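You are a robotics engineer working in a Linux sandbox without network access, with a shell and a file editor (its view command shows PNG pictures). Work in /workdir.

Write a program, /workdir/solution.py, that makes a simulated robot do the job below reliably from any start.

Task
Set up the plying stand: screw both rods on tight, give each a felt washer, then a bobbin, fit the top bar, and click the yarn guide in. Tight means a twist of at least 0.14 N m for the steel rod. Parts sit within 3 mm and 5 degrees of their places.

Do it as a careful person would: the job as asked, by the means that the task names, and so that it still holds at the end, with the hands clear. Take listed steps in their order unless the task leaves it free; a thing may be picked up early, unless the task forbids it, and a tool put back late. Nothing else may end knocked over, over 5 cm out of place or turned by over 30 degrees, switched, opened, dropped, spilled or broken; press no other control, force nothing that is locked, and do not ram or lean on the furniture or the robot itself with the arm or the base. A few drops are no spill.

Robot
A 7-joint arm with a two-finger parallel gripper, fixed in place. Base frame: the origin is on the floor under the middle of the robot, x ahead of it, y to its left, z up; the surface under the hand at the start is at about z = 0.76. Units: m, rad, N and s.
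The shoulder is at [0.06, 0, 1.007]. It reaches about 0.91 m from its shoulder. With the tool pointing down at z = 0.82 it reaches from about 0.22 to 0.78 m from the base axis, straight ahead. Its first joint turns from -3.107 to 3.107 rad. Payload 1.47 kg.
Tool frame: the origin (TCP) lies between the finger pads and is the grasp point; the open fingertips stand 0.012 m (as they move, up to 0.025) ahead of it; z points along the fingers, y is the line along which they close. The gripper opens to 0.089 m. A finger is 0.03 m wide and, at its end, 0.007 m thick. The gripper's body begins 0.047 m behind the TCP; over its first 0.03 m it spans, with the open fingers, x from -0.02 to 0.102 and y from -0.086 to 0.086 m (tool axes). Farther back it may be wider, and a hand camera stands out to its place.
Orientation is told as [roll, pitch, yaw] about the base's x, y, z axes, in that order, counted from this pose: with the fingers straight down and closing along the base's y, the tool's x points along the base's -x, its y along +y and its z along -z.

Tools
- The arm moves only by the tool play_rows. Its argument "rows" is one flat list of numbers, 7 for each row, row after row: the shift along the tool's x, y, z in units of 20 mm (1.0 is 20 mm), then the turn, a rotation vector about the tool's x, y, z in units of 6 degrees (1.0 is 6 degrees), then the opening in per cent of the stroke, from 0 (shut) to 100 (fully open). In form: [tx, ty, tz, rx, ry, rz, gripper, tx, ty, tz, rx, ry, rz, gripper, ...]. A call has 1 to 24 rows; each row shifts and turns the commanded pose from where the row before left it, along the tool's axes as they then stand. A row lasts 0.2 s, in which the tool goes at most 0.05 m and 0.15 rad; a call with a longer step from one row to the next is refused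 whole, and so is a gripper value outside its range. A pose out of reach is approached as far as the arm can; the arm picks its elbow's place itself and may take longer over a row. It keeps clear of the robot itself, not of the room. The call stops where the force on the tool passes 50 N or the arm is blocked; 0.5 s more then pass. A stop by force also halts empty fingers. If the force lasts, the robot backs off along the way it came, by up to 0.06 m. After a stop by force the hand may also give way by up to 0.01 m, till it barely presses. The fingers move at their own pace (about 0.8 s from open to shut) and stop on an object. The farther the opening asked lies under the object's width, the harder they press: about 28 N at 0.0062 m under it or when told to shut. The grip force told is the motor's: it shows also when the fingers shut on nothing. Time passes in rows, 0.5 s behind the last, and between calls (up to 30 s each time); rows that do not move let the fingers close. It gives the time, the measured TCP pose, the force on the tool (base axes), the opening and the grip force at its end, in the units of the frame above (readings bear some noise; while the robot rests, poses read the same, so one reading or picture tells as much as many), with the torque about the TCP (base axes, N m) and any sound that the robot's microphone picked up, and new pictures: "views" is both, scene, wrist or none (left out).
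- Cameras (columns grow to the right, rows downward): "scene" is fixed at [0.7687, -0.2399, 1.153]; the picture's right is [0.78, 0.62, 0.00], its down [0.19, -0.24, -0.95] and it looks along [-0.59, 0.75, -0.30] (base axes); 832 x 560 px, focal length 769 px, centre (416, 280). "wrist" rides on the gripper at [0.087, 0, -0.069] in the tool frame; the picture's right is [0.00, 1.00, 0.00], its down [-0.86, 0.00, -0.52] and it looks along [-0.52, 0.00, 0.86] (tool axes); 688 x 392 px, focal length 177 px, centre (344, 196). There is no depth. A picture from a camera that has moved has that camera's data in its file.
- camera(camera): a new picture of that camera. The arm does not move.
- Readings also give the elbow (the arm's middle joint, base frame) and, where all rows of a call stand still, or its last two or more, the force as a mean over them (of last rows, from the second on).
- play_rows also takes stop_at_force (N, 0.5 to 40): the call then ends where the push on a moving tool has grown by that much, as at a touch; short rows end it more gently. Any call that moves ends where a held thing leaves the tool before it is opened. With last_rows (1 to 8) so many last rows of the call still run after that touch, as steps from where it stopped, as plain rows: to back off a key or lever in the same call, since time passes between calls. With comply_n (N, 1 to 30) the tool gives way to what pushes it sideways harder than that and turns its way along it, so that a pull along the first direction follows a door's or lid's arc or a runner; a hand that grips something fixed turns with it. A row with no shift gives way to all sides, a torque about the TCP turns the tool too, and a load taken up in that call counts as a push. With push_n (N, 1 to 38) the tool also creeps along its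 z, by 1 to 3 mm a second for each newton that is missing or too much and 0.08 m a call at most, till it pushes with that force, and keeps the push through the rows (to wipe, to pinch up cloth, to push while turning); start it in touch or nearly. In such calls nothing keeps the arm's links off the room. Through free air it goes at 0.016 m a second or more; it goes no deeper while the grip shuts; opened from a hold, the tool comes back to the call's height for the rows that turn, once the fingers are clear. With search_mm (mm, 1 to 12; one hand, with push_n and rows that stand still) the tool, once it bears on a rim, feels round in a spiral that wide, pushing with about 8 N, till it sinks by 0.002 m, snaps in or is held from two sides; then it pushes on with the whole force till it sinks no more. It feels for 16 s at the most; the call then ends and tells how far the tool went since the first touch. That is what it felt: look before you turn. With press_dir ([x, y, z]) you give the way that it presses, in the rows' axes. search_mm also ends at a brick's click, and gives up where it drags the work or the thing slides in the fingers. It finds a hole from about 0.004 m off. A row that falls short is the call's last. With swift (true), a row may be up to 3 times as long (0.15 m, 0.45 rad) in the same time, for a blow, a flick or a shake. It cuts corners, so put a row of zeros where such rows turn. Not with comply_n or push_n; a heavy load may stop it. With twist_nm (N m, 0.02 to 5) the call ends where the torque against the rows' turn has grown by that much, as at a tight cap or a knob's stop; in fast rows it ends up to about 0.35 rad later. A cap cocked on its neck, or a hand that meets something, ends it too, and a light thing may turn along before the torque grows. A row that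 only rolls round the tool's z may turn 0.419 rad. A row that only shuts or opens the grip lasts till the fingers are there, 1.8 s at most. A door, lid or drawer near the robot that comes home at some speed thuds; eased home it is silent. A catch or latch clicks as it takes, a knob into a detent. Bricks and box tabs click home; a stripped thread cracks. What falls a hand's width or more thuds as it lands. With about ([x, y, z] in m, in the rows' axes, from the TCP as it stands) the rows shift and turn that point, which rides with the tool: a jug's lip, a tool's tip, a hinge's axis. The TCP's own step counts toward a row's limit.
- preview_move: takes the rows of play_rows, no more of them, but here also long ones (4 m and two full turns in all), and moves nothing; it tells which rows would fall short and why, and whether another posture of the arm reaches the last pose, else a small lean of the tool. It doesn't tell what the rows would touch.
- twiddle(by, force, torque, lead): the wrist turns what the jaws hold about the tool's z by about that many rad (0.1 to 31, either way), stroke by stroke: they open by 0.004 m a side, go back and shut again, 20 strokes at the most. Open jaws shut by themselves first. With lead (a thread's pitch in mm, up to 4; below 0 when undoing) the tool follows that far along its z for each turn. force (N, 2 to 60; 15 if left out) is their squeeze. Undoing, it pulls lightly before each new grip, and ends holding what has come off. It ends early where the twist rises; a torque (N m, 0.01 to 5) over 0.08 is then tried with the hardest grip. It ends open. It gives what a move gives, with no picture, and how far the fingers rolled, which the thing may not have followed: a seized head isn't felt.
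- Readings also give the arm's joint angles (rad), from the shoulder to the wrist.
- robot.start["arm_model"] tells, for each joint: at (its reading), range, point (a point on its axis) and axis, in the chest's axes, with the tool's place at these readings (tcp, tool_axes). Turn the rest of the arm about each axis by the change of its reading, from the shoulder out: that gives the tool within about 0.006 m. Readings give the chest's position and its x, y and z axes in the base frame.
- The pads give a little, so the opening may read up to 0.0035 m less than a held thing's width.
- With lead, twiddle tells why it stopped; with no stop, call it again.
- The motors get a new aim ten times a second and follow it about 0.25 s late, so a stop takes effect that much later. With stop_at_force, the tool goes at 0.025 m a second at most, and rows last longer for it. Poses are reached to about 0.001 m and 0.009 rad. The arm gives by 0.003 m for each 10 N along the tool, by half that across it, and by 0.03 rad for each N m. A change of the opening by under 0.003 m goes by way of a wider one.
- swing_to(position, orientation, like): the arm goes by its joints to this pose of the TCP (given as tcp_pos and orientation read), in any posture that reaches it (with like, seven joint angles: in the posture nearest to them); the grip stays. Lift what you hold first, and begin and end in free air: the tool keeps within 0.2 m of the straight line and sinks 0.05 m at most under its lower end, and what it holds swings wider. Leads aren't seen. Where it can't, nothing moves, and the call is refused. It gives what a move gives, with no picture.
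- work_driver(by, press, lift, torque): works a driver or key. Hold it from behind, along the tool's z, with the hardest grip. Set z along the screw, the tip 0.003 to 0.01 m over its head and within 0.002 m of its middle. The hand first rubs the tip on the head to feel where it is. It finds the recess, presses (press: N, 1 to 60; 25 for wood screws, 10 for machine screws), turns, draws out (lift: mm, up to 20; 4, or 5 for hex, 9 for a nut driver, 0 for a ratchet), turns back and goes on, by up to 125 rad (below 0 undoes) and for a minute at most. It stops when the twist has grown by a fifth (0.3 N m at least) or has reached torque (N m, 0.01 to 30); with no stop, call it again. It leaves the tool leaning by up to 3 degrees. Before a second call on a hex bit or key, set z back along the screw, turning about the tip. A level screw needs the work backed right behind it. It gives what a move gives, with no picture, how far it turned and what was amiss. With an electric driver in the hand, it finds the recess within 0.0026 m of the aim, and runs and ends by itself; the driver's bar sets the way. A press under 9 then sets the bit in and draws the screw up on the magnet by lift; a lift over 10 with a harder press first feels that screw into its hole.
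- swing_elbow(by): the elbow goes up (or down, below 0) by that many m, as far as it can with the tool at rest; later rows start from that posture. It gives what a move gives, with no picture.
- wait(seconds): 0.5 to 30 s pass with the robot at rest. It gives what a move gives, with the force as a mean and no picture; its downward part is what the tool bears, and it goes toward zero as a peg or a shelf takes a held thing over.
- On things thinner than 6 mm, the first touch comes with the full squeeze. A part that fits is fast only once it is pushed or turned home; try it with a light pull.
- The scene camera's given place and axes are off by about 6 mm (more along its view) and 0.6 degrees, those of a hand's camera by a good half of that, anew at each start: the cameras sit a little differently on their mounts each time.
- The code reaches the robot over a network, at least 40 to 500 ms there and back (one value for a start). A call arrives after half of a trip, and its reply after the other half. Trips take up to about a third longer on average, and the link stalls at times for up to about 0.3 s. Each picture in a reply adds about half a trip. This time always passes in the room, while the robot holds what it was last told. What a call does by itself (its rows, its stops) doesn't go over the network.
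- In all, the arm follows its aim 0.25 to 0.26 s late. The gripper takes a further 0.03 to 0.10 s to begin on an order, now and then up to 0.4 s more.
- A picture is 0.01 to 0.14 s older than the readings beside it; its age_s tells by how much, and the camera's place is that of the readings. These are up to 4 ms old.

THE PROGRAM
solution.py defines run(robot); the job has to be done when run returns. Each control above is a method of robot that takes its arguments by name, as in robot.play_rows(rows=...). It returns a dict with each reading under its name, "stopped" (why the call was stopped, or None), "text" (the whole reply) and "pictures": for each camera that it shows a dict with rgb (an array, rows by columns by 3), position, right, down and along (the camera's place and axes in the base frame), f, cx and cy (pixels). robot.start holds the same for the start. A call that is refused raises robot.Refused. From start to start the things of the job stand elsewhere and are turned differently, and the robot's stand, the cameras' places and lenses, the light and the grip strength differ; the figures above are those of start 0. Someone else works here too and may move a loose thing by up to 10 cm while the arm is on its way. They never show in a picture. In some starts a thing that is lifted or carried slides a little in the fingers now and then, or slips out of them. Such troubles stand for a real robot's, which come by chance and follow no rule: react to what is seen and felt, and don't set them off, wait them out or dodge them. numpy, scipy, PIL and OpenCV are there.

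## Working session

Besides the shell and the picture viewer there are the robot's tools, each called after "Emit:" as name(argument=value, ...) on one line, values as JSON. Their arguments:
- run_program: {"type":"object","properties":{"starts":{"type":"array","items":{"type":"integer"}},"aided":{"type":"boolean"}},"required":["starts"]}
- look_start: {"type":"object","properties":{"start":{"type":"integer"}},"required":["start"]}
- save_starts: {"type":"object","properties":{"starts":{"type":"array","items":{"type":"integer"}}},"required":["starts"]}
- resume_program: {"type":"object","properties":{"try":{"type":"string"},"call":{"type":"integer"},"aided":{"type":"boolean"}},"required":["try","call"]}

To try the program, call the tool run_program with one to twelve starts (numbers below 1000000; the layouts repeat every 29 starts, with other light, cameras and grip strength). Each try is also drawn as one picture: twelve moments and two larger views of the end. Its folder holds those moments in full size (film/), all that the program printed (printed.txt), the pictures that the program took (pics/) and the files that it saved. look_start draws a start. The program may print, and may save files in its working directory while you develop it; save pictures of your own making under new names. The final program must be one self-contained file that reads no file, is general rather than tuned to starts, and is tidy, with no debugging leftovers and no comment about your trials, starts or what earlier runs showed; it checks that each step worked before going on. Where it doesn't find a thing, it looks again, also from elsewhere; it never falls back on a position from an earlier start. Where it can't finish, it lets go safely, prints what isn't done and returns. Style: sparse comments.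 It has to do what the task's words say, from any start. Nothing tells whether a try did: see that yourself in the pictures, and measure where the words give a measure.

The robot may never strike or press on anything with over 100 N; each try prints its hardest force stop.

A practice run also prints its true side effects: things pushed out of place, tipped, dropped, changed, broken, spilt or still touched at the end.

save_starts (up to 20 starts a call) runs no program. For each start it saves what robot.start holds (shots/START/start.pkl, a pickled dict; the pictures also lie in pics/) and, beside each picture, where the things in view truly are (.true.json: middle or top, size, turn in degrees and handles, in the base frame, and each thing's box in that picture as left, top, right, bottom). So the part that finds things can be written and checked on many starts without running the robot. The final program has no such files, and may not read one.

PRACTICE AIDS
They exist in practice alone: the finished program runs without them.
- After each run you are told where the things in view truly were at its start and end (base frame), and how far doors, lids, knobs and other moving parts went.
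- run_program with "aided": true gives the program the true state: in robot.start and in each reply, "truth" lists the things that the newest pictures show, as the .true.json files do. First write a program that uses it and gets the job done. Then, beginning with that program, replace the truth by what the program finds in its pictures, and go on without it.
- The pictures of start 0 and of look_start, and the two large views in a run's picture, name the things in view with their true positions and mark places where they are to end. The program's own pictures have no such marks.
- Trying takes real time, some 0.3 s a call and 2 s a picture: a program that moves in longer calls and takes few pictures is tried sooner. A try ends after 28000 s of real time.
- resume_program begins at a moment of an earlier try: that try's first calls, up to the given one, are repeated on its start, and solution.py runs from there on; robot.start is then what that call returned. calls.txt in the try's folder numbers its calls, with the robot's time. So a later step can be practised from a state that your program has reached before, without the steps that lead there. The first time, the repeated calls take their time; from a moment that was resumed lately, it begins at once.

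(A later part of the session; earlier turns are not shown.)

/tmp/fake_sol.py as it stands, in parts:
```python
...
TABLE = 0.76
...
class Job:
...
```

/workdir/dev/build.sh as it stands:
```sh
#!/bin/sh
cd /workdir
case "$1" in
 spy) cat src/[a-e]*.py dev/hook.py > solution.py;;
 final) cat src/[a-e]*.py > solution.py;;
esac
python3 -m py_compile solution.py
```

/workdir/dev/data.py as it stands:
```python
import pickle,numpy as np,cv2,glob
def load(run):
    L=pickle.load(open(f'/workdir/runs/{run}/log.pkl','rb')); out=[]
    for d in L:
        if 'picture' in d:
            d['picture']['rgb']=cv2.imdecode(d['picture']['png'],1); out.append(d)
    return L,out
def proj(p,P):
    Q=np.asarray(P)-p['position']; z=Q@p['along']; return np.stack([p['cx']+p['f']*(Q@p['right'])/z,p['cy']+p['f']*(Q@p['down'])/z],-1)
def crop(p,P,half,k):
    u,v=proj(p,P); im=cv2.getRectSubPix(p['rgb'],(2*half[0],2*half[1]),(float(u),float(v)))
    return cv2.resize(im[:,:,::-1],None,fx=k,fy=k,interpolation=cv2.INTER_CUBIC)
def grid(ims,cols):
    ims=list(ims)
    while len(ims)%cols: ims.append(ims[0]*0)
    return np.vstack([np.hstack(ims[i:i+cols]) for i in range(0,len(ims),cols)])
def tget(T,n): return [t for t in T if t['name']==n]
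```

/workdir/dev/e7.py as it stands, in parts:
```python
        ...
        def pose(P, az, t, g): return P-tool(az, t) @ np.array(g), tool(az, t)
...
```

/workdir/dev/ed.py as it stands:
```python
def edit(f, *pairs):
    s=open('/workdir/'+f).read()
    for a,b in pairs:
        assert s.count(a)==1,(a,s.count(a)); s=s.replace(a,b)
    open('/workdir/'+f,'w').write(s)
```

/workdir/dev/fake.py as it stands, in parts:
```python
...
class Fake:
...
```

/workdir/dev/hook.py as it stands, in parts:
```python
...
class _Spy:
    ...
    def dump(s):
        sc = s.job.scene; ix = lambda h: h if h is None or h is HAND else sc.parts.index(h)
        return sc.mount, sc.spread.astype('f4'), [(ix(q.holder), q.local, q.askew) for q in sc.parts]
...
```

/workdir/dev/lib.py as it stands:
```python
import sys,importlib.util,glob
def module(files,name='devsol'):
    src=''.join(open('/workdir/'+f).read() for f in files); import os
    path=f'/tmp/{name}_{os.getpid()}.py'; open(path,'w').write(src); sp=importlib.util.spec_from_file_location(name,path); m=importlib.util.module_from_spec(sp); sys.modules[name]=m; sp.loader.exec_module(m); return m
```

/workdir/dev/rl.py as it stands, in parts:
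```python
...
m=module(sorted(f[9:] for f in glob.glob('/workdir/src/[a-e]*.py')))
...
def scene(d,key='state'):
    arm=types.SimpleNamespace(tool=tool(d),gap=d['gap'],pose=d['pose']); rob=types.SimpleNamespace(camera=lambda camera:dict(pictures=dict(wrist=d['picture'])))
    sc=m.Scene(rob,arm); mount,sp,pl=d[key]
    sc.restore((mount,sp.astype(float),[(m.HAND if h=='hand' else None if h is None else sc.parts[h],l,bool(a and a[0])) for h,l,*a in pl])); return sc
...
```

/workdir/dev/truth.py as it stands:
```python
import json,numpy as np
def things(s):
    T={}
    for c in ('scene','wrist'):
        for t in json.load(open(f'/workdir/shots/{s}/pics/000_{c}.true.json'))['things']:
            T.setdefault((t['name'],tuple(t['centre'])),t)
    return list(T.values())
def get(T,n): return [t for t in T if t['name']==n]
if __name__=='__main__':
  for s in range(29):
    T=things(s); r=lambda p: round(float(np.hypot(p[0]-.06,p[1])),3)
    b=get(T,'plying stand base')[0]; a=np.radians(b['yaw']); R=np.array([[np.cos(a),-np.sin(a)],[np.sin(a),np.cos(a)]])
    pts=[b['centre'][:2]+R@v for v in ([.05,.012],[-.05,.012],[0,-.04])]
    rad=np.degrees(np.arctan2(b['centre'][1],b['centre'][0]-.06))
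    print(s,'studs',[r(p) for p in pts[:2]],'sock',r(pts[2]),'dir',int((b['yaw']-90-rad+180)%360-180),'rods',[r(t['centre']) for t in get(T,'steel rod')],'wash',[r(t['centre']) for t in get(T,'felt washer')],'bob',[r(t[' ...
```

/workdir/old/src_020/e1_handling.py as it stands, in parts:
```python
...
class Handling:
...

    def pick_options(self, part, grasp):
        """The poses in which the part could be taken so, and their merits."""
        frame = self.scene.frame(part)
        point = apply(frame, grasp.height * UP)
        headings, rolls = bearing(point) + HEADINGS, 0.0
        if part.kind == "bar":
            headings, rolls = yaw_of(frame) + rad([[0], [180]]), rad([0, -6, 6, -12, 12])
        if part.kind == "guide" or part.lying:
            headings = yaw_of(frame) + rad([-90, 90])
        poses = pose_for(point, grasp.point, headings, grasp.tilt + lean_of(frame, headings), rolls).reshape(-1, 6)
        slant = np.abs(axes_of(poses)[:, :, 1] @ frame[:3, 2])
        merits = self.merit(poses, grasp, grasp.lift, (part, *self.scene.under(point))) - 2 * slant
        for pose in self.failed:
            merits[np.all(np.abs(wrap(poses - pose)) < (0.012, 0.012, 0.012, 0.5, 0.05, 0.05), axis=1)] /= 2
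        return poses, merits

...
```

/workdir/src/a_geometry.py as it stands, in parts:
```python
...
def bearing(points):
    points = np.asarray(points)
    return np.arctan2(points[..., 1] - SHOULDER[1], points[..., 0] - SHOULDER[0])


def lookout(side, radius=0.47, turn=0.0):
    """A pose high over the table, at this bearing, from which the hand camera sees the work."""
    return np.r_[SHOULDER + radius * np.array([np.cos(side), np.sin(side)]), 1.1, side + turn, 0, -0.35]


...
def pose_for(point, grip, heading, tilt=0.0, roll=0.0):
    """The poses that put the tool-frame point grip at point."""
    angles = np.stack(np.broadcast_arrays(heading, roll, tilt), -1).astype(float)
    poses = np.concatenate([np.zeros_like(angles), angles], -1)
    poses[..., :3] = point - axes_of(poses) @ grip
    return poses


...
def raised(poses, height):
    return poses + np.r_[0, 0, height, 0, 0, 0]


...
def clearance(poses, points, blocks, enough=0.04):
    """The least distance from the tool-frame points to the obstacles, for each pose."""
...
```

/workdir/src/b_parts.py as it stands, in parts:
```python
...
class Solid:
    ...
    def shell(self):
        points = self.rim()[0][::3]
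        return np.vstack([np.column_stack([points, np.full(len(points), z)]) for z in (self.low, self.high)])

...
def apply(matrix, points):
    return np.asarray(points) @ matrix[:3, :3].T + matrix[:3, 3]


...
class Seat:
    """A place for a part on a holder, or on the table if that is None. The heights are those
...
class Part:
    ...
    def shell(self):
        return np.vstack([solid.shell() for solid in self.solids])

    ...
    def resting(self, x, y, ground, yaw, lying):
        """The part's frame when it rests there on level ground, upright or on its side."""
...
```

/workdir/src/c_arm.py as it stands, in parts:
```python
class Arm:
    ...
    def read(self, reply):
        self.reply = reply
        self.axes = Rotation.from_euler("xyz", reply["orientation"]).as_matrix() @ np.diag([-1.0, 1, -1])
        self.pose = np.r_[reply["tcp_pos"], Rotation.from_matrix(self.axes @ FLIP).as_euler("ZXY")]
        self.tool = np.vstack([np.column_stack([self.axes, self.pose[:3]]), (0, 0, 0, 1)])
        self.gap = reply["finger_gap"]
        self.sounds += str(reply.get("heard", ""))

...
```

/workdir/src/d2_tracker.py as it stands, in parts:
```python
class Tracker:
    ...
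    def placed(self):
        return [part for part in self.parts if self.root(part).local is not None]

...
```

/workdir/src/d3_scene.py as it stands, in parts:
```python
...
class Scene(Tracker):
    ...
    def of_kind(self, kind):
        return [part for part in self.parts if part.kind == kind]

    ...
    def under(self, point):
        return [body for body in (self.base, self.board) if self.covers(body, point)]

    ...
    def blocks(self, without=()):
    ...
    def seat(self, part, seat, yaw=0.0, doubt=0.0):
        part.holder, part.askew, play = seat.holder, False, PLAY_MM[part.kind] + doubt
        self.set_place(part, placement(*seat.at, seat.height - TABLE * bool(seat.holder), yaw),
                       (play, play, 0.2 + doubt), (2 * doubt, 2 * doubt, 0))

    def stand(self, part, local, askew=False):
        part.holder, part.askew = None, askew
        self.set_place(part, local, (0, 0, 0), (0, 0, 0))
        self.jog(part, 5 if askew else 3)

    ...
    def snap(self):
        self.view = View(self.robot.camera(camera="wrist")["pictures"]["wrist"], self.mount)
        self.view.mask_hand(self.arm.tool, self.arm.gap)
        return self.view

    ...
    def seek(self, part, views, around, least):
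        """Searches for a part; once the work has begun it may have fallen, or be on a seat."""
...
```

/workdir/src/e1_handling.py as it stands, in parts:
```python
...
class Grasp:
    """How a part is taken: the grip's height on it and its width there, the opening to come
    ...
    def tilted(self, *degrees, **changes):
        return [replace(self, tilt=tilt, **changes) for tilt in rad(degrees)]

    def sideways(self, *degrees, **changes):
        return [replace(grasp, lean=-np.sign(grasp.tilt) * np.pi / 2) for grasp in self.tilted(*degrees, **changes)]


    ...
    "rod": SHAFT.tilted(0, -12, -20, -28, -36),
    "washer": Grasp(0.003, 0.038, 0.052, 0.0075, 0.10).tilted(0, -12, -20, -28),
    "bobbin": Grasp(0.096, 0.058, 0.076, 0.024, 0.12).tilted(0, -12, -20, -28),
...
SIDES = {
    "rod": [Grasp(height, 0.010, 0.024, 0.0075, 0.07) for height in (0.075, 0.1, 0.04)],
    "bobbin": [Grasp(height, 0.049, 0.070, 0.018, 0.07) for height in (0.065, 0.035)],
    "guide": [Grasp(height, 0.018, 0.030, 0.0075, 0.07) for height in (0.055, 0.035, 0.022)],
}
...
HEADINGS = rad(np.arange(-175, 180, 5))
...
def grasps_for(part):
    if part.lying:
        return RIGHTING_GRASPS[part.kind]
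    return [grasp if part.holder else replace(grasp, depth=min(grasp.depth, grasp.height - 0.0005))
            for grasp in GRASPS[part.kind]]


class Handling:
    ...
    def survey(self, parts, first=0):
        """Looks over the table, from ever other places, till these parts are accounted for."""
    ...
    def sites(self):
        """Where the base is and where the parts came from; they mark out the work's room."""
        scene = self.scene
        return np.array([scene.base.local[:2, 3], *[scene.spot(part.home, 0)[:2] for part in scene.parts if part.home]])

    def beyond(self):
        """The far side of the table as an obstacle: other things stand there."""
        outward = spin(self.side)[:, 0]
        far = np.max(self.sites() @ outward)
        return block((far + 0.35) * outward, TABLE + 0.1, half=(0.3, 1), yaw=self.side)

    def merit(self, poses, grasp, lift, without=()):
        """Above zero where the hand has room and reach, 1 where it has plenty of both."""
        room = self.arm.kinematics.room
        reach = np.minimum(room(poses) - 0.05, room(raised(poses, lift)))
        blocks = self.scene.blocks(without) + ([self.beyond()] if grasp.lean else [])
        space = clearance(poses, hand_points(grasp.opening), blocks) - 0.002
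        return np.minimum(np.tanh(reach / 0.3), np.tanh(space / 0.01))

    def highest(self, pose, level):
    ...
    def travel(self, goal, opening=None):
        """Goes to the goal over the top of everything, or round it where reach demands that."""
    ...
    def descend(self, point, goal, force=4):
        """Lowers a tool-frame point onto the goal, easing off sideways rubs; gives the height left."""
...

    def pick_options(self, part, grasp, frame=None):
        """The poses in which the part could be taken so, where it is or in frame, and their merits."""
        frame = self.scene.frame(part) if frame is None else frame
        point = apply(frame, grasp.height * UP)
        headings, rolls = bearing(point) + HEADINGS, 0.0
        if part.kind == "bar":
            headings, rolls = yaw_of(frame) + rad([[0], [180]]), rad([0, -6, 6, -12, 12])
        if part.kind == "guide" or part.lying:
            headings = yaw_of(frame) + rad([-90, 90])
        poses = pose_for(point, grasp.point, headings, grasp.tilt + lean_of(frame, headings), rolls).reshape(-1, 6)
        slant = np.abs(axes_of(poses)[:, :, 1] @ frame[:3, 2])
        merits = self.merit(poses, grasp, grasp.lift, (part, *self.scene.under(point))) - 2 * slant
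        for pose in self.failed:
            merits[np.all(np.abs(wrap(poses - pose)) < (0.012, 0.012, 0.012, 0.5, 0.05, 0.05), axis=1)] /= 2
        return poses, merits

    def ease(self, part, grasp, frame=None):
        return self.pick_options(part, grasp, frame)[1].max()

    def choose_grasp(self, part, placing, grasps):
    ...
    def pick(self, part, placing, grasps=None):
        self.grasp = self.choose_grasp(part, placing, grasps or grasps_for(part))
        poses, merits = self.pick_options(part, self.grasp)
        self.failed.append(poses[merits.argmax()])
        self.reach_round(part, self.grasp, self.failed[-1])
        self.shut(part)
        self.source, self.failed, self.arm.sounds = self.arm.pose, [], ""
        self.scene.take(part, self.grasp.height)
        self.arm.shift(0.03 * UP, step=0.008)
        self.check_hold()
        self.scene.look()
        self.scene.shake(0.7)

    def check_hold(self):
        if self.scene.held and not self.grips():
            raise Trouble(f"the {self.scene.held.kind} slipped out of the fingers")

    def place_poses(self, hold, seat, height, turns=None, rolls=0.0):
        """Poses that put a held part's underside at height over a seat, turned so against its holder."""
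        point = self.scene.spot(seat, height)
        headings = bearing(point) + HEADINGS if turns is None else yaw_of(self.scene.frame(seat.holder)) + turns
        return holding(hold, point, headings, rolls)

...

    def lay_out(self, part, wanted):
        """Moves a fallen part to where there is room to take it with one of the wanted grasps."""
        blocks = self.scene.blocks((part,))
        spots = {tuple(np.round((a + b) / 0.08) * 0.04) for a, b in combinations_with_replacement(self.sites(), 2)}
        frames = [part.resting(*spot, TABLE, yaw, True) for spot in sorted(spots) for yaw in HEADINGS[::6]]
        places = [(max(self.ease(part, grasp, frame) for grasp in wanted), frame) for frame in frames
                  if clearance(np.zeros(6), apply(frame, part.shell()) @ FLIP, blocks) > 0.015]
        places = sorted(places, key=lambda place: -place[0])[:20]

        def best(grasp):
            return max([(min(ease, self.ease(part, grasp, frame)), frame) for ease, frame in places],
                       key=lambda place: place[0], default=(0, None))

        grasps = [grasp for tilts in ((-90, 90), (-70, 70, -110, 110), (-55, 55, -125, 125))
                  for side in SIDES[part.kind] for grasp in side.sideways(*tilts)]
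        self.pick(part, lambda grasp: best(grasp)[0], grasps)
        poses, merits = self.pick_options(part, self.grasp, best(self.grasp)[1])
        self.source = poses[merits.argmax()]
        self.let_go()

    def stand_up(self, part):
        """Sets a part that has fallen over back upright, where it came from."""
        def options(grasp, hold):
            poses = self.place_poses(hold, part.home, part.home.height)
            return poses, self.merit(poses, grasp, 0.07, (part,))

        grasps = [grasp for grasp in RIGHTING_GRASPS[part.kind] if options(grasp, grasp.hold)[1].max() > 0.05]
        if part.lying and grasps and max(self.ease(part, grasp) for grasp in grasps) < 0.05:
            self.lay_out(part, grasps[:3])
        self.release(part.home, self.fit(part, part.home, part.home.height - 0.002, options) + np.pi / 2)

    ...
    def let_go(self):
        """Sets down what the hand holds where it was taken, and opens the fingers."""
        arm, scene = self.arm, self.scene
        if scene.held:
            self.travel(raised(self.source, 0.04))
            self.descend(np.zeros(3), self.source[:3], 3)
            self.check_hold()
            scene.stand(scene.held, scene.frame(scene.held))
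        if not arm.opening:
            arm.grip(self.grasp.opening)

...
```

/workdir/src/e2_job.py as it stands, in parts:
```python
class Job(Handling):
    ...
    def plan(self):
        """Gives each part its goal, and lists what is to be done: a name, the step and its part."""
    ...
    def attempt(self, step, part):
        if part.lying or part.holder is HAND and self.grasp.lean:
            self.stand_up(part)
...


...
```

```bash
cd /workdir && cat dev/dropset.py dev/dropeval.py; for d in runs/018_* runs/019_*; do echo $d $(cat $d/printed.txt | tr '\n' ';' | cut -c1-420); done
```

```text
"""Fallen parts of the drop runs: three lookout views, the scene state and the true centre."""
import sys; sys.path[:0]=['/workdir/dev']
from rl import *
D=[]
for run in sorted(glob.glob('/workdir/runs/017*')):
    L,P=load(run[14:]); ds=[d for d in P if 'dropped' in d]
    for i in range(0,len(ds),3):
        g=ds[i:i+3]; kind=g[0]['dropped']; sc=scene(g[0]); T=sum((tget(d['truth'],NAMES[kind]) for d in g),[])
        known=[m.apply(sc.frame(p),(0,0,p.height/2)) for p in sc.of_kind(kind) if p.local is not None]+[e['centre'] for e in D if e['run']==run[-7:] and e['kind']==kind and e['centre'] is not None]
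        T=[t for t in T if all(np.linalg.norm(np.subtract(t['centre'],c))>.012 for c in known)]
        t=min(T,key=lambda t:-min([np.linalg.norm(np.subtract(t['centre'],c)) for c in known]+[1])) if T else None
        D.append(dict(run=run[-7:],kind=kind,views=[{k:d[k] for k in ('n','pose','gap','state','picture')} for d in g],centre=t and np.array(t['centre']),yaw=t and t['yaw'],size=t and t.get('size')))
ims=[]
for e in D:
    if e['kind'] in('rod','guide') and e['centre'] is not None and e['centre'][2]>.7 and e['centre'][2]<.8:
        im=crop(e['views'][1]['picture'],e['centre'],(50,50),2); cv2.putText(im,'%s %s %.3f'%(e['run'][-2:],e['kind'],e['centre'][2]),(2,12),0,.45,(0,255,255),1); ims.append(im)
cv2.imwrite('/workdir/v/ov.png',grid(ims,6))
for e in D:
    for v in e['views']: v['picture'].pop('rgb')
pickle.dump(D,open('/workdir/dev/drops.pkl','wb')); print(len(D)); print(tget(g[0]['truth'],'steel rod'))
"""Searches for the fallen parts of the drop runs."""
import sys; sys.path[:0]=['/workdir/dev']
from rl import *
D=pickle.load(open('/workdir/dev/drops.pkl','rb')); k,n=map(int,sys.argv[1:3]); only=sys.argv[3:]
for i,e in enumerate(D):
    if i%n!=k or only and e['kind'] not in only and str(i) not in only: continue
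    t0=time.time(); views=[]
    for d in e['views']:
        d['picture']['rgb']=cv2.imdecode(d['picture']['png'],1); views.append(scene(d).snap())
    sc=scene(e['views'][0]); lost=[p for p in sc.of_kind(e['kind']) if p.local is None]; p=lost[-1]
    for q in sc.parts[2:5]: q.home=m.Seat(None,(0,0),.76,.76)
    side=m.bearing(e['views'][1]['pose']); ok=sc.seek(p,views,m.lookout(side,.55),m.SEEN)
    L=pickle.load(open(f"/workdir/runs/017_{e['run']}/log.pkl",'rb')); T=sum((tget(d.get('truth',[]),NAMES[p.kind]) for d in L if d['n'] in [v['n'] for v in e['views']]),[])
    out='not found'
    if ok:
        F=sc.frame(p); c=m.apply(F,(0,0,p.height/2)); t=min(T,key=lambda t:np.linalg.norm(c-t['centre'])) if T else dict(centre=[0,0,0],tilt=0)
        out='%.2f err %s tilt %.0f/%s %s%s'%(sc.trial(views,[p])[0],((c-t['centre'])*1000).round().astype(int).tolist(),np.degrees(np.arccos(F[2,2])),t.get('tilt'),'askew'*p.askew,' seat'*bool(p.holder))
    print(i,e['run'][-2:],e['kind'],None if e['centre'] is None else e['centre'][2],out,'%.0fs'%(time.time()-t0),flush=True)
runs/018_start87 the yarn guide the guide slipped out of the fingers;
runs/018_start88 the yarn guide the guide slipped out of the fingers;"solution.py", line 1201, in insert; self.present(aim, turn, roll); ~~~~~~~~~~~~^^^^^^^^^^^^^^^^^; File "solution.py", line 1171, in present; self.check_hold(); ~~~~~~~~~~~~~~~^^; File "solution.py", line 1151, in check_hold; raise Trouble(f"the {self.scene.held.kind} slipped out of the fingers");<run_path>.Trouble: the guide slipped out of the fing
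runs/018_start89 the yarn guide the guide slipped out of the fingers;"solution.py", line 1201, in insert; self.present(aim, turn, roll); ~~~~~~~~~~~~^^^^^^^^^^^^^^^^^; File "solution.py", line 1171, in present; self.check_hold(); ~~~~~~~~~~~~~~~^^; File "solution.py", line 1151, in check_hold; raise Trouble(f"the {self.scene.held.kind} slipped out of the fingers");<run_path>.Trouble: the guide slipped out of the fing
runs/018_start91 the yarn guide the guide slipped out of the fingers;"solution.py", line 1201, in insert; self.present(aim, turn, roll); ~~~~~~~~~~~~^^^^^^^^^^^^^^^^^; File "solution.py", line 1171, in present; self.check_hold(); ~~~~~~~~~~~~~~~^^; File "solution.py", line 1151, in check_hold; raise Trouble(f"the {self.scene.held.kind} slipped out of the fingers");<run_path>.Trouble: the guide slipped out of the fing
runs/018_start92 the yarn guide the guide slipped out of the fingers;"solution.py", line 1201, in insert; self.present(aim, turn, roll); ~~~~~~~~~~~~^^^^^^^^^^^^^^^^^; File "solution.py", line 1171, in present; self.check_hold(); ~~~~~~~~~~~~~~~^^; File "solution.py", line 1151, in check_hold; raise Trouble(f"the {self.scene.held.kind} slipped out of the fingers");<run_path>.Trouble: the guide slipped out of the fing
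runs/018_start94 the yarn guide the guide slipped out of the fingers;"solution.py", line 1201, in insert; self.present(aim, turn, roll); ~~~~~~~~~~~~^^^^^^^^^^^^^^^^^; File "solution.py", line 1171, in present; self.check_hold(); ~~~~~~~~~~~~~~~^^; File "solution.py", line 1151, in check_hold; raise Trouble(f"the {self.scene.held.kind} slipped out of the fingers");<run_path>.Trouble: the guide slipped out of the fing
runs/018_start95 the yarn guide the guide slipped out of the fingers;the yarn guide done;a rod the rod slipped out of the fingers;l, arc[0, 3] - yaw_of(scene.base.local)); ~~~~~~~~~~~~^^^^^^^^^^^^^^^^^^^^^^^^^^^^^^^^^^^^^^^^^^^^^^^^; File "solution.py", line 1171, in present; self.check_hold(); ~~~~~~~~~~~~~~~^^; File "solution.py", line 1151, in check_hold; raise Trouble(f"the {self.scene.held.kind} slipped out of the
runs/018_start96 the yarn guide the guide slipped out of the fingers;"solution.py", line 1201, in insert; self.present(aim, turn, roll); ~~~~~~~~~~~~^^^^^^^^^^^^^^^^^; File "solution.py", line 1171, in present; self.check_hold(); ~~~~~~~~~~~~~~~^^; File "solution.py", line 1151, in check_hold; raise Trouble(f"the {self.scene.held.kind} slipped out of the fingers");<run_path>.Trouble: the guide slipped out of the fing
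runs/019_start87 the yarn guide the guide slipped out of the fingers;
runs/019_start88 the yarn guide the guide slipped out of the fingers;found [0.416 0.292 0.835];the yarn guide done;a rod the rod slipped out of the fingers;found [0.34 0.336 0.867];a rod done;a felt washer the washer slipped out of the fingers;found [0.453 0.305 0.763];a felt washer done;a bobbin the bobbin slipped out of the fingers;found lying askew [0.382 0.379 0.801];a bobbin no way to take the bobbin to its place;
runs/019_start89 the yarn guide the guide slipped out of the fingers;found lying askew [0.429 0.346 0.77 ];the yarn guide no way to take the guide to its place;a rod the rod slipped out of the fingers;found [0.491 0.357 0.856];a rod done;a felt washer the base has been moved;a felt washer the washer slipped out of the fingers;found [0.381 0.386 0.792];a felt washer no way to take the washer to its place;a bobbin the bobbin slippe
runs/019_start91 the yarn guide the guide slipped out of the fingers;found lying askew [0.498 0.308 0.801];the yarn guide done;a rod the rod slipped out of the fingers;found lying askew [0.562 0.202 0.767];a rod no way to take the rod to its place;a felt washer the washer slipped out of the fingers;found [0.553 0.252 0.763];a felt washer no way to take the washer to its place;a bobbin the bobbin slipped out of the fingers;found lyi
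runs/019_start92 the yarn guide the guide slipped out of the fingers;found lying [0.468 0.448 0.798];the yarn guide done;a rod the rod slipped out of the fingers;found lying askew [0.506 0.281 0.779];a rod no way to take the rod to its place;a felt washer the washer slipped out of the fingers;found [0.439 0.311 0.763];a felt washer no way to take the washer to its place;a bobbin the bobbin has been moved;found [0.272 0.656 0.81
runs/019_start94 the yarn guide the guide slipped out of the fingers;found lying askew [0.489 0.227 0.779];the yarn guide done;a rod the rod slipped out of the fingers;found [0.495 0.294 0.867];a rod done;a felt washer the washer slipped out of the fingers;found [0.418 0.306 0.792];a felt washer done;a bobbin the arm was stopped on its way;found lying askew [0.296 0.37 0.805];a bobbin the hand met something near the bobbin;found
```

```bash
cd /workdir && cat > /tmp/p2.py <<'E'
import sys; sys.path[:0]=['/workdir/dev']
from ed import edit
s=open('/workdir/src/e1_handling.py').read()
old=s[s.index('    def lay_out('):s.index('    def stand_up(')]
edit('src/e1_handling.py',
(old,'''    def lay_out(self, part, wanted):
        """Moves a fallen part to where there is room to take it with one of the wanted grasps."""
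        middles = [(a + b) / 2 for a, b in combinations_with_replacement(self.sites(), 2)]
        frames = np.array([part.resting(*spot, TABLE, yaw, True) for yaw in HEADINGS[::6]
                           for spot in 0.04 * np.unique(np.round(np.divide(middles, 0.04)), axis=0)])
        tops = np.arctan2(frames[:, 1, 2], frames[:, 0, 2])

        def options(grasp):
            poses = pose_for((frames @ (0, 0, grasp.height, 1))[:, :3], grasp.point,
                             tops + np.pi * (grasp.tilt > 0), grasp.tilt + grasp.lean)
            space = clearance(poses, apply(grasp.hold, part.shell()), self.scene.blocks((part,)))
            return poses, np.minimum(self.merit(poses, grasp, grasp.lift, (part,)), space / 0.02 - 0.5)

        good = np.max([options(grasp)[1] for grasp in wanted], axis=0)
        grasps = [grasp for tilts in ((-90, 90), (-70, 70, -110, 110), (-55, 55, -125, 125))
                  for side in SIDES[part.kind] for grasp in side.sideways(*tilts)]
        self.pick(part, lambda grasp: np.minimum(good, options(grasp)[1]).max(), grasps)
        poses, merits = options(self.grasp)
        best = np.minimum(good, merits).argmax()
        self.source = poses[best], frames[best]
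        self.let_go()

'''),
('''        blocks = self.scene.blocks(without) + ([self.beyond()] if grasp.lean else [])
''','''        blocks = self.scene.blocks(without)
        if grasp.lean and np.abs(poses[:, 5]).min() > 0.5:
            blocks.append(self.beyond())
'''),
('''    def pick_options(self, part, grasp, frame=None):
        """The poses in which the part could be taken so, where it is or in frame, and their merits."""
        frame = self.scene.frame(part) if frame is None else frame
''','''    def pick_options(self, part, grasp):
        """The poses in which the part could be taken so, and their merits."""
        frame = self.scene.frame(part)
'''),
('''    def ease(self, part, grasp, frame=None):
        return self.pick_options(part, grasp, frame)[1].max()
''','''    def ease(self, part, grasp):
        return self.pick_options(part, grasp)[1].max()
'''),
('''        self.source, self.failed, self.arm.sounds = self.arm.pose, [], ""
''','''        self.source, self.failed, self.arm.sounds = (self.arm.pose, self.scene.frame(part)), [], ""
'''),
('''            self.travel(raised(self.source, 0.04))
            self.descend(np.zeros(3), self.source[:3], 3)
            self.check_hold()
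            scene.stand(scene.held, scene.frame(scene.held))
''','''            pose, frame = self.source
            self.travel(raised(pose, 0.04))
            self.descend(np.zeros(3), pose[:3], 3)
            scene.stand(scene.held, frame)
'''))
E
python3 /tmp/p2.py
cat > dev/dropcache.py <<'E'
"""Scene states with the fallen parts of the drop runs found."""
import sys; sys.path[:0]=['/workdir/dev']
from rl import *
D=pickle.load(open('/workdir/dev/drops.pkl','rb')); k,n=map(int,sys.argv[1:3]); out=[]
for i,e in enumerate(D):
    if i%n!=k or e['centre'] is None or e['centre'][2]<.7: continue
    views=[]
    for d in e['views']:
        d['picture']['rgb']=cv2.imdecode(d['picture']['png'],1); views.append(scene(d).snap())
    sc=scene(e['views'][0]); p=[p for p in sc.of_kind(e['kind']) if p.local is None][-1]
    for q in sc.parts[2:5]: q.home=m.Seat(None,(0,0),.76,.76)
    if sc.seek(p,views,m.lookout(m.bearing(e['views'][1]['pose']),.55),m.SEEN):
        ix=lambda h: h if h is None or h is m.HAND else sc.parts.index(h)
        out.append(dict(i=i,start=int(e['run'][-2:]),part=sc.parts.index(p),holder=ix(p.holder),local=p.local,askew=p.askew,base=sc.base.local,board=sc.board.local))
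pickle.dump(out,open(f'/workdir/dev/dropcache{k}.pkl','wb')); print(len(out),len(D))
E
export OMP_NUM_THREADS=1; (python3 dev/dropcache.py 0 2 & python3 dev/dropcache.py 1 2; wait)
```

```text
19 45
19 45
```

```bash
cd /workdir && cat > dev/feas4.py <<'E'
"""Planning for the really fallen parts."""
import sys; sys.path[:0]=['/workdir/dev']
from fake import *
for e in pickle.load(open(f'/workdir/dev/dropcache{sys.argv[1]}.pkl','rb')):
    if e['holder'] is not None or sys.argv[2:] and str(e['i']) not in sys.argv[2:]: continue
    f=Fake(e['start']%29); job=m.Job(f); sc=job.scene; out=[]; m.print=lambda *a: out.append(a[0]); t0=time.time()
    job.survey(sc.parts[:5]); sc.stand(sc.base,e['base']); sc.stand(sc.board,e['board']); steps=job.plan(); part=sc.parts[e['part']]
    for _,step,p in steps:
        if p is part: break
        sc.seat(p,p.goal)
    sc.stand(part,e['local'],e['askew']); lying=part.lying
    space=m.clearance(np.zeros(6),m.apply(e['local'],part.shell())@m.FLIP,sc.blocks([part,sc.base,sc.board]))
    lay=[]; lo=job.lay_out; job.lay_out=lambda *a:(lay.append(1),lo(*a))
    job.start_thread=lambda rod: 99; job.tighten=lambda rod:0
    try: job.attempt(step,part); res='ok'
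    except m.Trouble as x: res=str(x)
    c=m.apply(e['local'],part.height/2*m.UP)
    print(e['i'],e['start'],part.kind,'lying'*int(lying),'askew'*e['askew'],'z %.3f r %.2f space %.3f'%(c[2],np.linalg.norm(c[:2]-m.SHOULDER),space),'laid'*len(lay),res,out[:1],'%.0fs'%(time.time()-t0),flush=True)
E
export OMP_NUM_THREADS=1; (python3 dev/feas4.py 0 > /tmp/f0.txt 2>&1 & python3 dev/feas4.py 1 > /tmp/f1.txt 2>&1; wait); cat /tmp/f0.txt /tmp/f1.txt | sort -k3,3 | cut -c1-170
```

```text
16 63 bar   z 0.767 r 0.52 space 0.027  no way to take the bar to its place [] 1s
22 65 bar  askew z 0.767 r 1.01 space 0.040  no way to take the bar to its place [] 1s
39 77 bar  askew z 0.785 r 0.61 space -0.011  no free way for the hand [] 1s
4 58 bar  askew z 0.764 r 0.60 space 0.039  ok [] 1s
9 59 bar  askew z 0.768 r 1.01 space 0.040  no way to take the bar to its place [] 1s
15 63 bobbin   z 0.810 r 0.62 space -0.025  ok [] 1s
21 65 bobbin lying  z 0.789 r 0.42 space 0.040  ok [] 3s
27 67 bobbin lying  z 0.789 r 0.40 space 0.011  ok [] 3s
34 73 bobbin   z 0.810 r 1.02 space 0.040  no way to take the bobbin to its place [] 1s
8 59 bobbin lying askew z 0.816 r 0.44 space 0.006  ok [] 3s
0 58 guide lying askew z 0.771 r 0.68 space 0.040  ok [] 3s
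11 62 guide lying askew z 0.784 r 0.55 space 0.040  ok [] 3s
24 67 guide lying askew z 0.772 r 0.39 space 0.040  ok [] 4s
29 72 guide lying askew z 0.783 r 0.51 space 0.040  ok [] 3s
31 73 guide lying  z 0.787 r 0.52 space 0.040  ok [] 3s
36 77 guide lying askew z 0.777 r 0.57 space 0.040  ok [] 4s
1 58 rod lying  z 0.769 r 0.52 space 0.029 laid ok [] 9s
10 59 rod lying askew z 0.777 r 0.55 space 0.016 laid no way to take the rod to its place [] 5s
13 63 rod   z 0.867 r 0.58 space 0.040  ok [] 1s
17 63 rod   z 0.856 r 0.56 space 0.037  ok [] 1s
19 65 rod   z 0.867 r 0.51 space 0.040  ok [] 1s
23 65 rod lying  z 0.769 r 0.58 space 0.031  ok [] 4s
25 67 rod lying askew z 0.773 r 0.64 space 0.040  ok [] 4s
28 67 rod lying askew z 0.775 r 0.64 space 0.040  ok [] 3s
30 72 rod lying askew z 0.773 r 0.65 space 0.040  ok [] 3s
32 73 rod   z 0.867 r 0.62 space 0.009  ok [] 1s
35 73 rod lying askew z 0.780 r 0.62 space 0.017 laid no way to take the rod to its place [] 4s
37 77 rod lying askew z 0.766 r 0.61 space 0.040 laid ok [] 7s
40 77 rod lying  z 0.769 r 0.72 space 0.040 laid no way to take the rod to its place [] 4s
42 78 rod   z 0.838 r 0.58 space 0.040  ok [] 1s
44 78 rod lying  z 0.769 r 0.68 space 0.040  ok [] 3s
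5 58 rod lying  z 0.769 r 0.52 space 0.029 laid ok [] 9s
7 59 rod lying askew z 0.788 r 0.55 space 0.016 laid no way to take the rod to its place [] 7s
14 63 washer   z 0.792 r 0.56 space 0.013  no way to take the washer to its place [] 1s
2 58 washer   z 0.792 r 0.52 space 0.028  ok [] 1s
20 65 washer  askew z 0.795 r 0.47 space -0.008  no way to take the washer to its place [] 1s
26 67 washer   z 0.763 r 0.52 space 0.040  ok [] 2s
33 73 washer  askew z 0.805 r 0.65 space -0.006  no way to take the washer to its place [] 1s
```

```bash
cd /workdir && cat > dev/feas5.py <<'E'
import sys; sys.path[:0]=['/workdir/dev']
from fake import *
import cv2
ims=[]
for e in pickle.load(open('/workdir/dev/dropcache0.pkl','rb'))+pickle.load(open('/workdir/dev/dropcache1.pkl','rb')):
    if str(e['i']) not in sys.argv[1:]: continue
    f=Fake(e['start']%29); job=m.Job(f); sc=job.scene
    job.survey(sc.parts[:5]); sc.stand(sc.base,e['base']); sc.stand(sc.board,e['board']); steps=job.plan(); part=sc.parts[e['part']]
    for _,step,p in steps:
        if p is part: break
        sc.seat(p,p.goal)
    sc.stand(part,e['local'],e['askew'])
    im=np.full((450,450,3),255,np.uint8); c=m.apply(e['local'],part.height/2*m.UP)[:2]; px=lambda p: np.round(225+(np.array(p)[...,:2]-c)*(1000,-1000)).astype(np.int32)
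    for p in sc.placed():
        for s in p.solids: cv2.polylines(im,[cv2.convexHull(px(m.apply(sc.frame(p),s.shell())))],True,(0,0,255) if p is part else (0,0,0))
    cv2.line(im,(225,225),tuple(px(c+.2*(m.SHOULDER-c)).tolist()),(255,0,0)); cv2.putText(im,str(e['i']),(5,20),0,.7,(0,0,0)); ims.append(im)
    gs=m.grasps_for(part) if not part.lying else [g for s in m.SIDES[part.kind] for g in s.sideways(-90,90,-70,70,-110,110,-55,55,-125,125)]
    print(e['i'],part.kind,'best pick',sorted([(round(float(job.ease(part,g)),2),g.height,round(np.degrees(g.tilt))) for g in gs])[::-1][:4])
    if part.lying: print('  place',[(round(float(job.merit(job.place_poses(g.hold,part.home,part.home.height),g,.07,(part,)).max()),2)) for g in m.RIGHTING_GRASPS[part.kind]])
ims+=[ims[0]*0]*(-len(ims)%4); cv2.imwrite('/workdir/v/ov.png',np.vstack([np.hstack(ims[i:i+4]) for i in range(0,len(ims),4)]))
E
OMP_NUM_THREADS=1 python3 dev/feas5.py 16 10 35 40 14 20 33 39
```

```text
10 rod best pick [(-0.1, 0.075, 110), (-0.1, 0.075, -110), (-0.3, 0.075, 90), (-0.3, 0.075, -90)]
  place [0.97, 1.0, 0.96, 1.0, 0.96, 0.98, 1.0, 0.97, 1.0, 0.97, 0.95]
14 washer best pick [(-0.05, 0.003, 0), (-0.21, 0.003, -28), (-0.3, 0.003, -20), (-0.31, 0.003, -12)]
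16 bar best pick [(-0.14, 0.009, -36), (-0.23, 0.009, -30), (-0.62, 0.009, 20), (-0.62, 0.009, -20)]
20 washer best pick [(-0.14, 0.003, 0), (-0.21, 0.003, -20), (-0.23, 0.003, -12), (-0.28, 0.003, -28)]
40 rod best pick [(-1.0, 0.1, 125), (-1.0, 0.1, 110), (-1.0, 0.1, 90), (-1.0, 0.1, 70)]
  place [0.98, 1.0, 0.97, 1.0, 0.96, 0.99, 1.0, 0.98, 1.0, 0.97, 0.96]
33 washer best pick [(-0.07, 0.003, -28), (-0.22, 0.003, 0), (-0.36, 0.003, -20), (-0.47, 0.003, -12)]
35 rod best pick [(-0.1, 0.075, 55), (-0.1, 0.075, -55), (-0.32, 0.075, 90), (-0.32, 0.075, -90)]
  place [0.99, 1.0, 0.98, 1.0, 0.96, 0.99, 1.0, 0.98, 1.0, 0.97, 0.97]
39 bar best pick [(0.64, 0.009, -36), (0.43, 0.009, -30), (0.34, 0.009, 20), (0.34, 0.009, -20)]
```

View /workdir/v/ov.png

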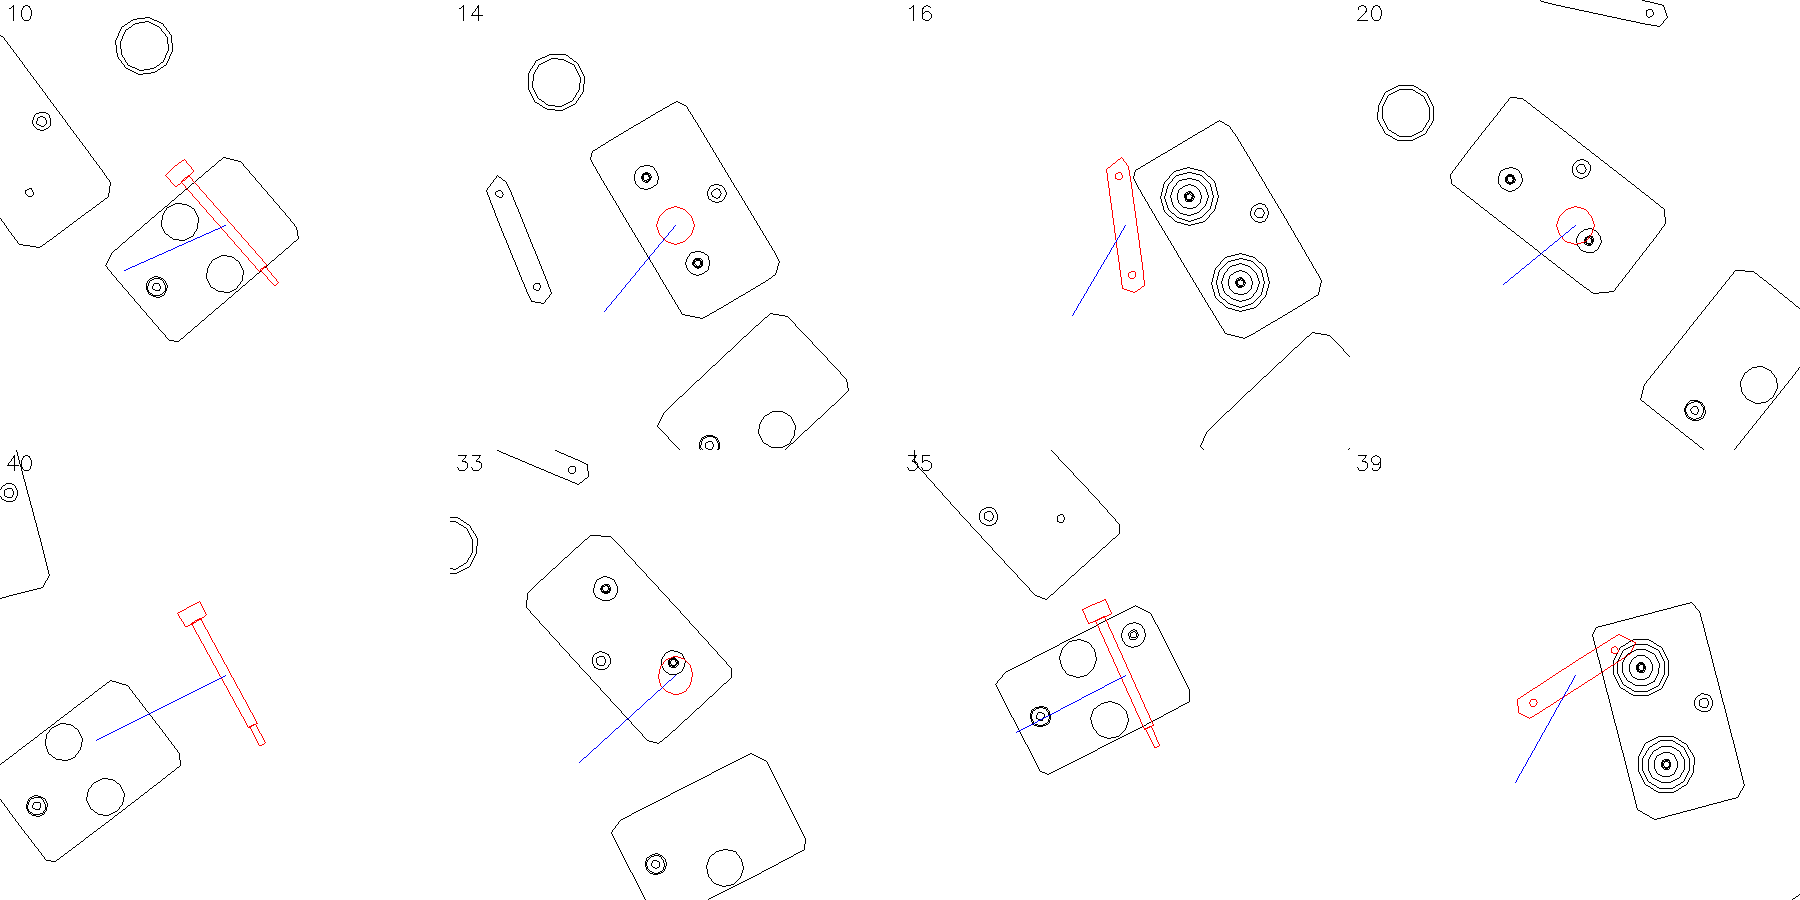

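```bash
cd /workdir && cat > /tmp/p3.py <<'E'
import sys; sys.path[:0]=['/workdir/dev']
from ed import edit
edit('src/e1_handling.py',
('for height in (0.075, 0.1, 0.04)]','for height in (0.075, 0.1, 0.055, 0.034, 0.122)]'),
('Grasp(0.003, 0.038, 0.052, 0.0075, 0.10).tilted(0, -12, -20, -28),','Grasp(0.003, 0.038, 0.052, 0.0075, 0.10).tilted(0, -12, -20, -28, 12, -36, 24, -45, 36),'),
('''        grasps = [grasp for tilts in ((-90, 90), (-70, 70, -110, 110), (-55, 55, -125, 125))
''','''        grasps = [grasp for tilts in ((-90, 90), (-70, 70, -110, 110), (-52, 52, -128, 128))
'''))
E
python3 /tmp/p3.py; export OMP_NUM_THREADS=1; python3 dev/feas5.py 10 35 14 20 33 | grep best; (python3 dev/fake.py $(seq 0 2 28) > /tmp/f0.txt 2>&1 & python3 dev/fake.py $(seq 1 2 28) > /tmp/f1.txt 2>&1; wait); cat /tmp/f0.txt /tmp/f1.txt | sort -n | cut -c1-150
```

```text
10 rod best pick [(-0.1, 0.075, 110), (-0.1, 0.075, -110), (-0.3, 0.075, 90), (-0.3, 0.075, -90)]
14 washer best pick [(-0.05, 0.003, 0), (-0.21, 0.003, -28), (-0.22, 0.003, 24), (-0.27, 0.003, 36)]
20 washer best pick [(0.05, 0.003, 36), (-0.14, 0.003, 0), (-0.21, 0.003, -20), (-0.22, 0.003, -45)]
33 washer best pick [(0.1, 0.003, -45), (0.01, 0.003, -36), (-0.07, 0.003, -28), (-0.08, 0.003, 36)]
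35 rod best pick [(-0.1, 0.075, 55), (-0.1, 0.075, -55), (-0.32, 0.075, 90), (-0.32, 0.075, -90)]
0 side 42 rod0 rod-12 was0 was0 bob-12 bob-20 bar0 gui10m OK sim 445 cpu 13
1 side 41 rod0 rod0 was0 was0 bob0 bob0 bar0 gui10m OK sim 415 cpu 12
2 side 49 rod0 rod0 was0 was0 bob-20 bob-12 bar0 gui-10m OK sim 445 cpu 15
3 side 53 rod-20 rod-12 was-20 was0 bob-20 bob0 bar-30 gui10m OK sim 540 cpu 17
4 side 37 rod0 rod-12 was0 was0 bob0 bob-12 bar0 gui10m OK sim 446 cpu 16
5 side 55 rod0 rod0 was0 was0 bob-12 bob0 bar10 gui10m OK sim 427 cpu 15
6 side 46 rod-12 rod-20 was0 was0 bob-12 bob-12 bar0 gui-5s OK sim 476 cpu 17
7 side 41 rod0 rod0 was0 was0 bob0 bob0 bar0 gui10m OK sim 442 cpu 14
8 side 45 rod0 rod0 was-12 was-12 bob-12 bob0 bar0 gui-10m OK sim 454 cpu 19
9 side 40 rod0 rod0 was0 was0 bob0 bob-12 bar0 gui10m OK sim 446 cpu 17
10 side 47 rod-20 rod-20 was-12 was0 bob-12 bob0 bar-10 gui10m OK sim 466 cpu 17
11 side 41 rod-20 rod-28 was-12 was-12 bob-20 bob-20 bar-10 gui-10m OK sim 585 cpu 20
12 side 44 rod-12 rod-12 was0 was0 bob-12 bob-12 bar0 gui10m OK sim 455 cpu 16
13 side 52 rod-12 rod-12 was-12 was0 bob-12 bob0 bar-30 gui10m OK sim 441 cpu 16
14 side 39 rod0 rod0 was0 was0 bob0 bob0 bar-10 gui10m OK sim 435 cpu 14
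15 side 50 rod0 rod0 was0 was-12 bob-12 bob-12 bar0 gui-10m OK sim 466 cpu 15
16 side 42 rod-12 rod-12 was0 was0 bob-12 bob0 bar-10 gui10m OK sim 466 cpu 14
17 side 36 rod-12 rod-12 was0 was0 bob0 bob0 bar-10 gui10m OK sim 458 cpu 13
18 side 53 rod-12 rod-12 was-12 was0 bob-12 bob-28 bar-10 gui10m OK sim 461 cpu 16
19 side 38 rod0 rod0 was0 was0 bob-12 bob0 bar0 gui10m OK sim 441 cpu 16
20 side 43 rod0 rod0 was0 was0 bob0 bob0 bar0 gui10m OK sim 445 cpu 14
21 side 32 rod-20 rod-28 was-20 was-12 bob-20 bob-12 bar-10 gui10m OK sim 539 cpu 17
22 side 47 rod0 rod0 was0 was0 bob0 bob-12 bar0 gui10m OK sim 470 cpu 16
23 side 39 rod0 rod-12 was0 was0 bob0 bob0 bar0 gui10m OK sim 464 cpu 15
24 side 36 rod0 rod0 was0 was0 bob0 bob0 bar0 gui10m OK sim 446 cpu 14
25 side 48 rod-12 rod-12 was0 was0 bob-20 bob0 bar-20 gui10m OK sim 467 cpu 15
26 side 45 rod-12 rod-12 was-12 was-12 bob-20 bob-12 bar0 gui-10s OK sim 585 cpu 18
27 side 41 rod-12 rod-12 was-12 was0 bob-20 bob0 bar0 gui10m OK sim 545 cpu 14
28 side 51 rod0 rod-12 was0 was0 bob0 bob-12 bar0 gui10m OK sim 458 cpu 12
```

```bash
cd /workdir && cat > /tmp/p4.py <<'E'
import sys; sys.path[:0]=['/workdir/dev']
from ed import edit
edit('src/e1_handling.py',
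('''        merits = self.merit(poses, grasp, grasp.lift, (part, *self.scene.under(point))) - 2 * slant
''','''        merits = self.merit(poses, grasp, grasp.lift, (part, *self.scene.under(point))) - 2 * slant
        if part.holder is None and part.kind not in ("bobbin", "bar"):
            merits += 0.15
'''))
E
python3 /tmp/p4.py; dev/build.sh spy
```

```text
(no output)
```

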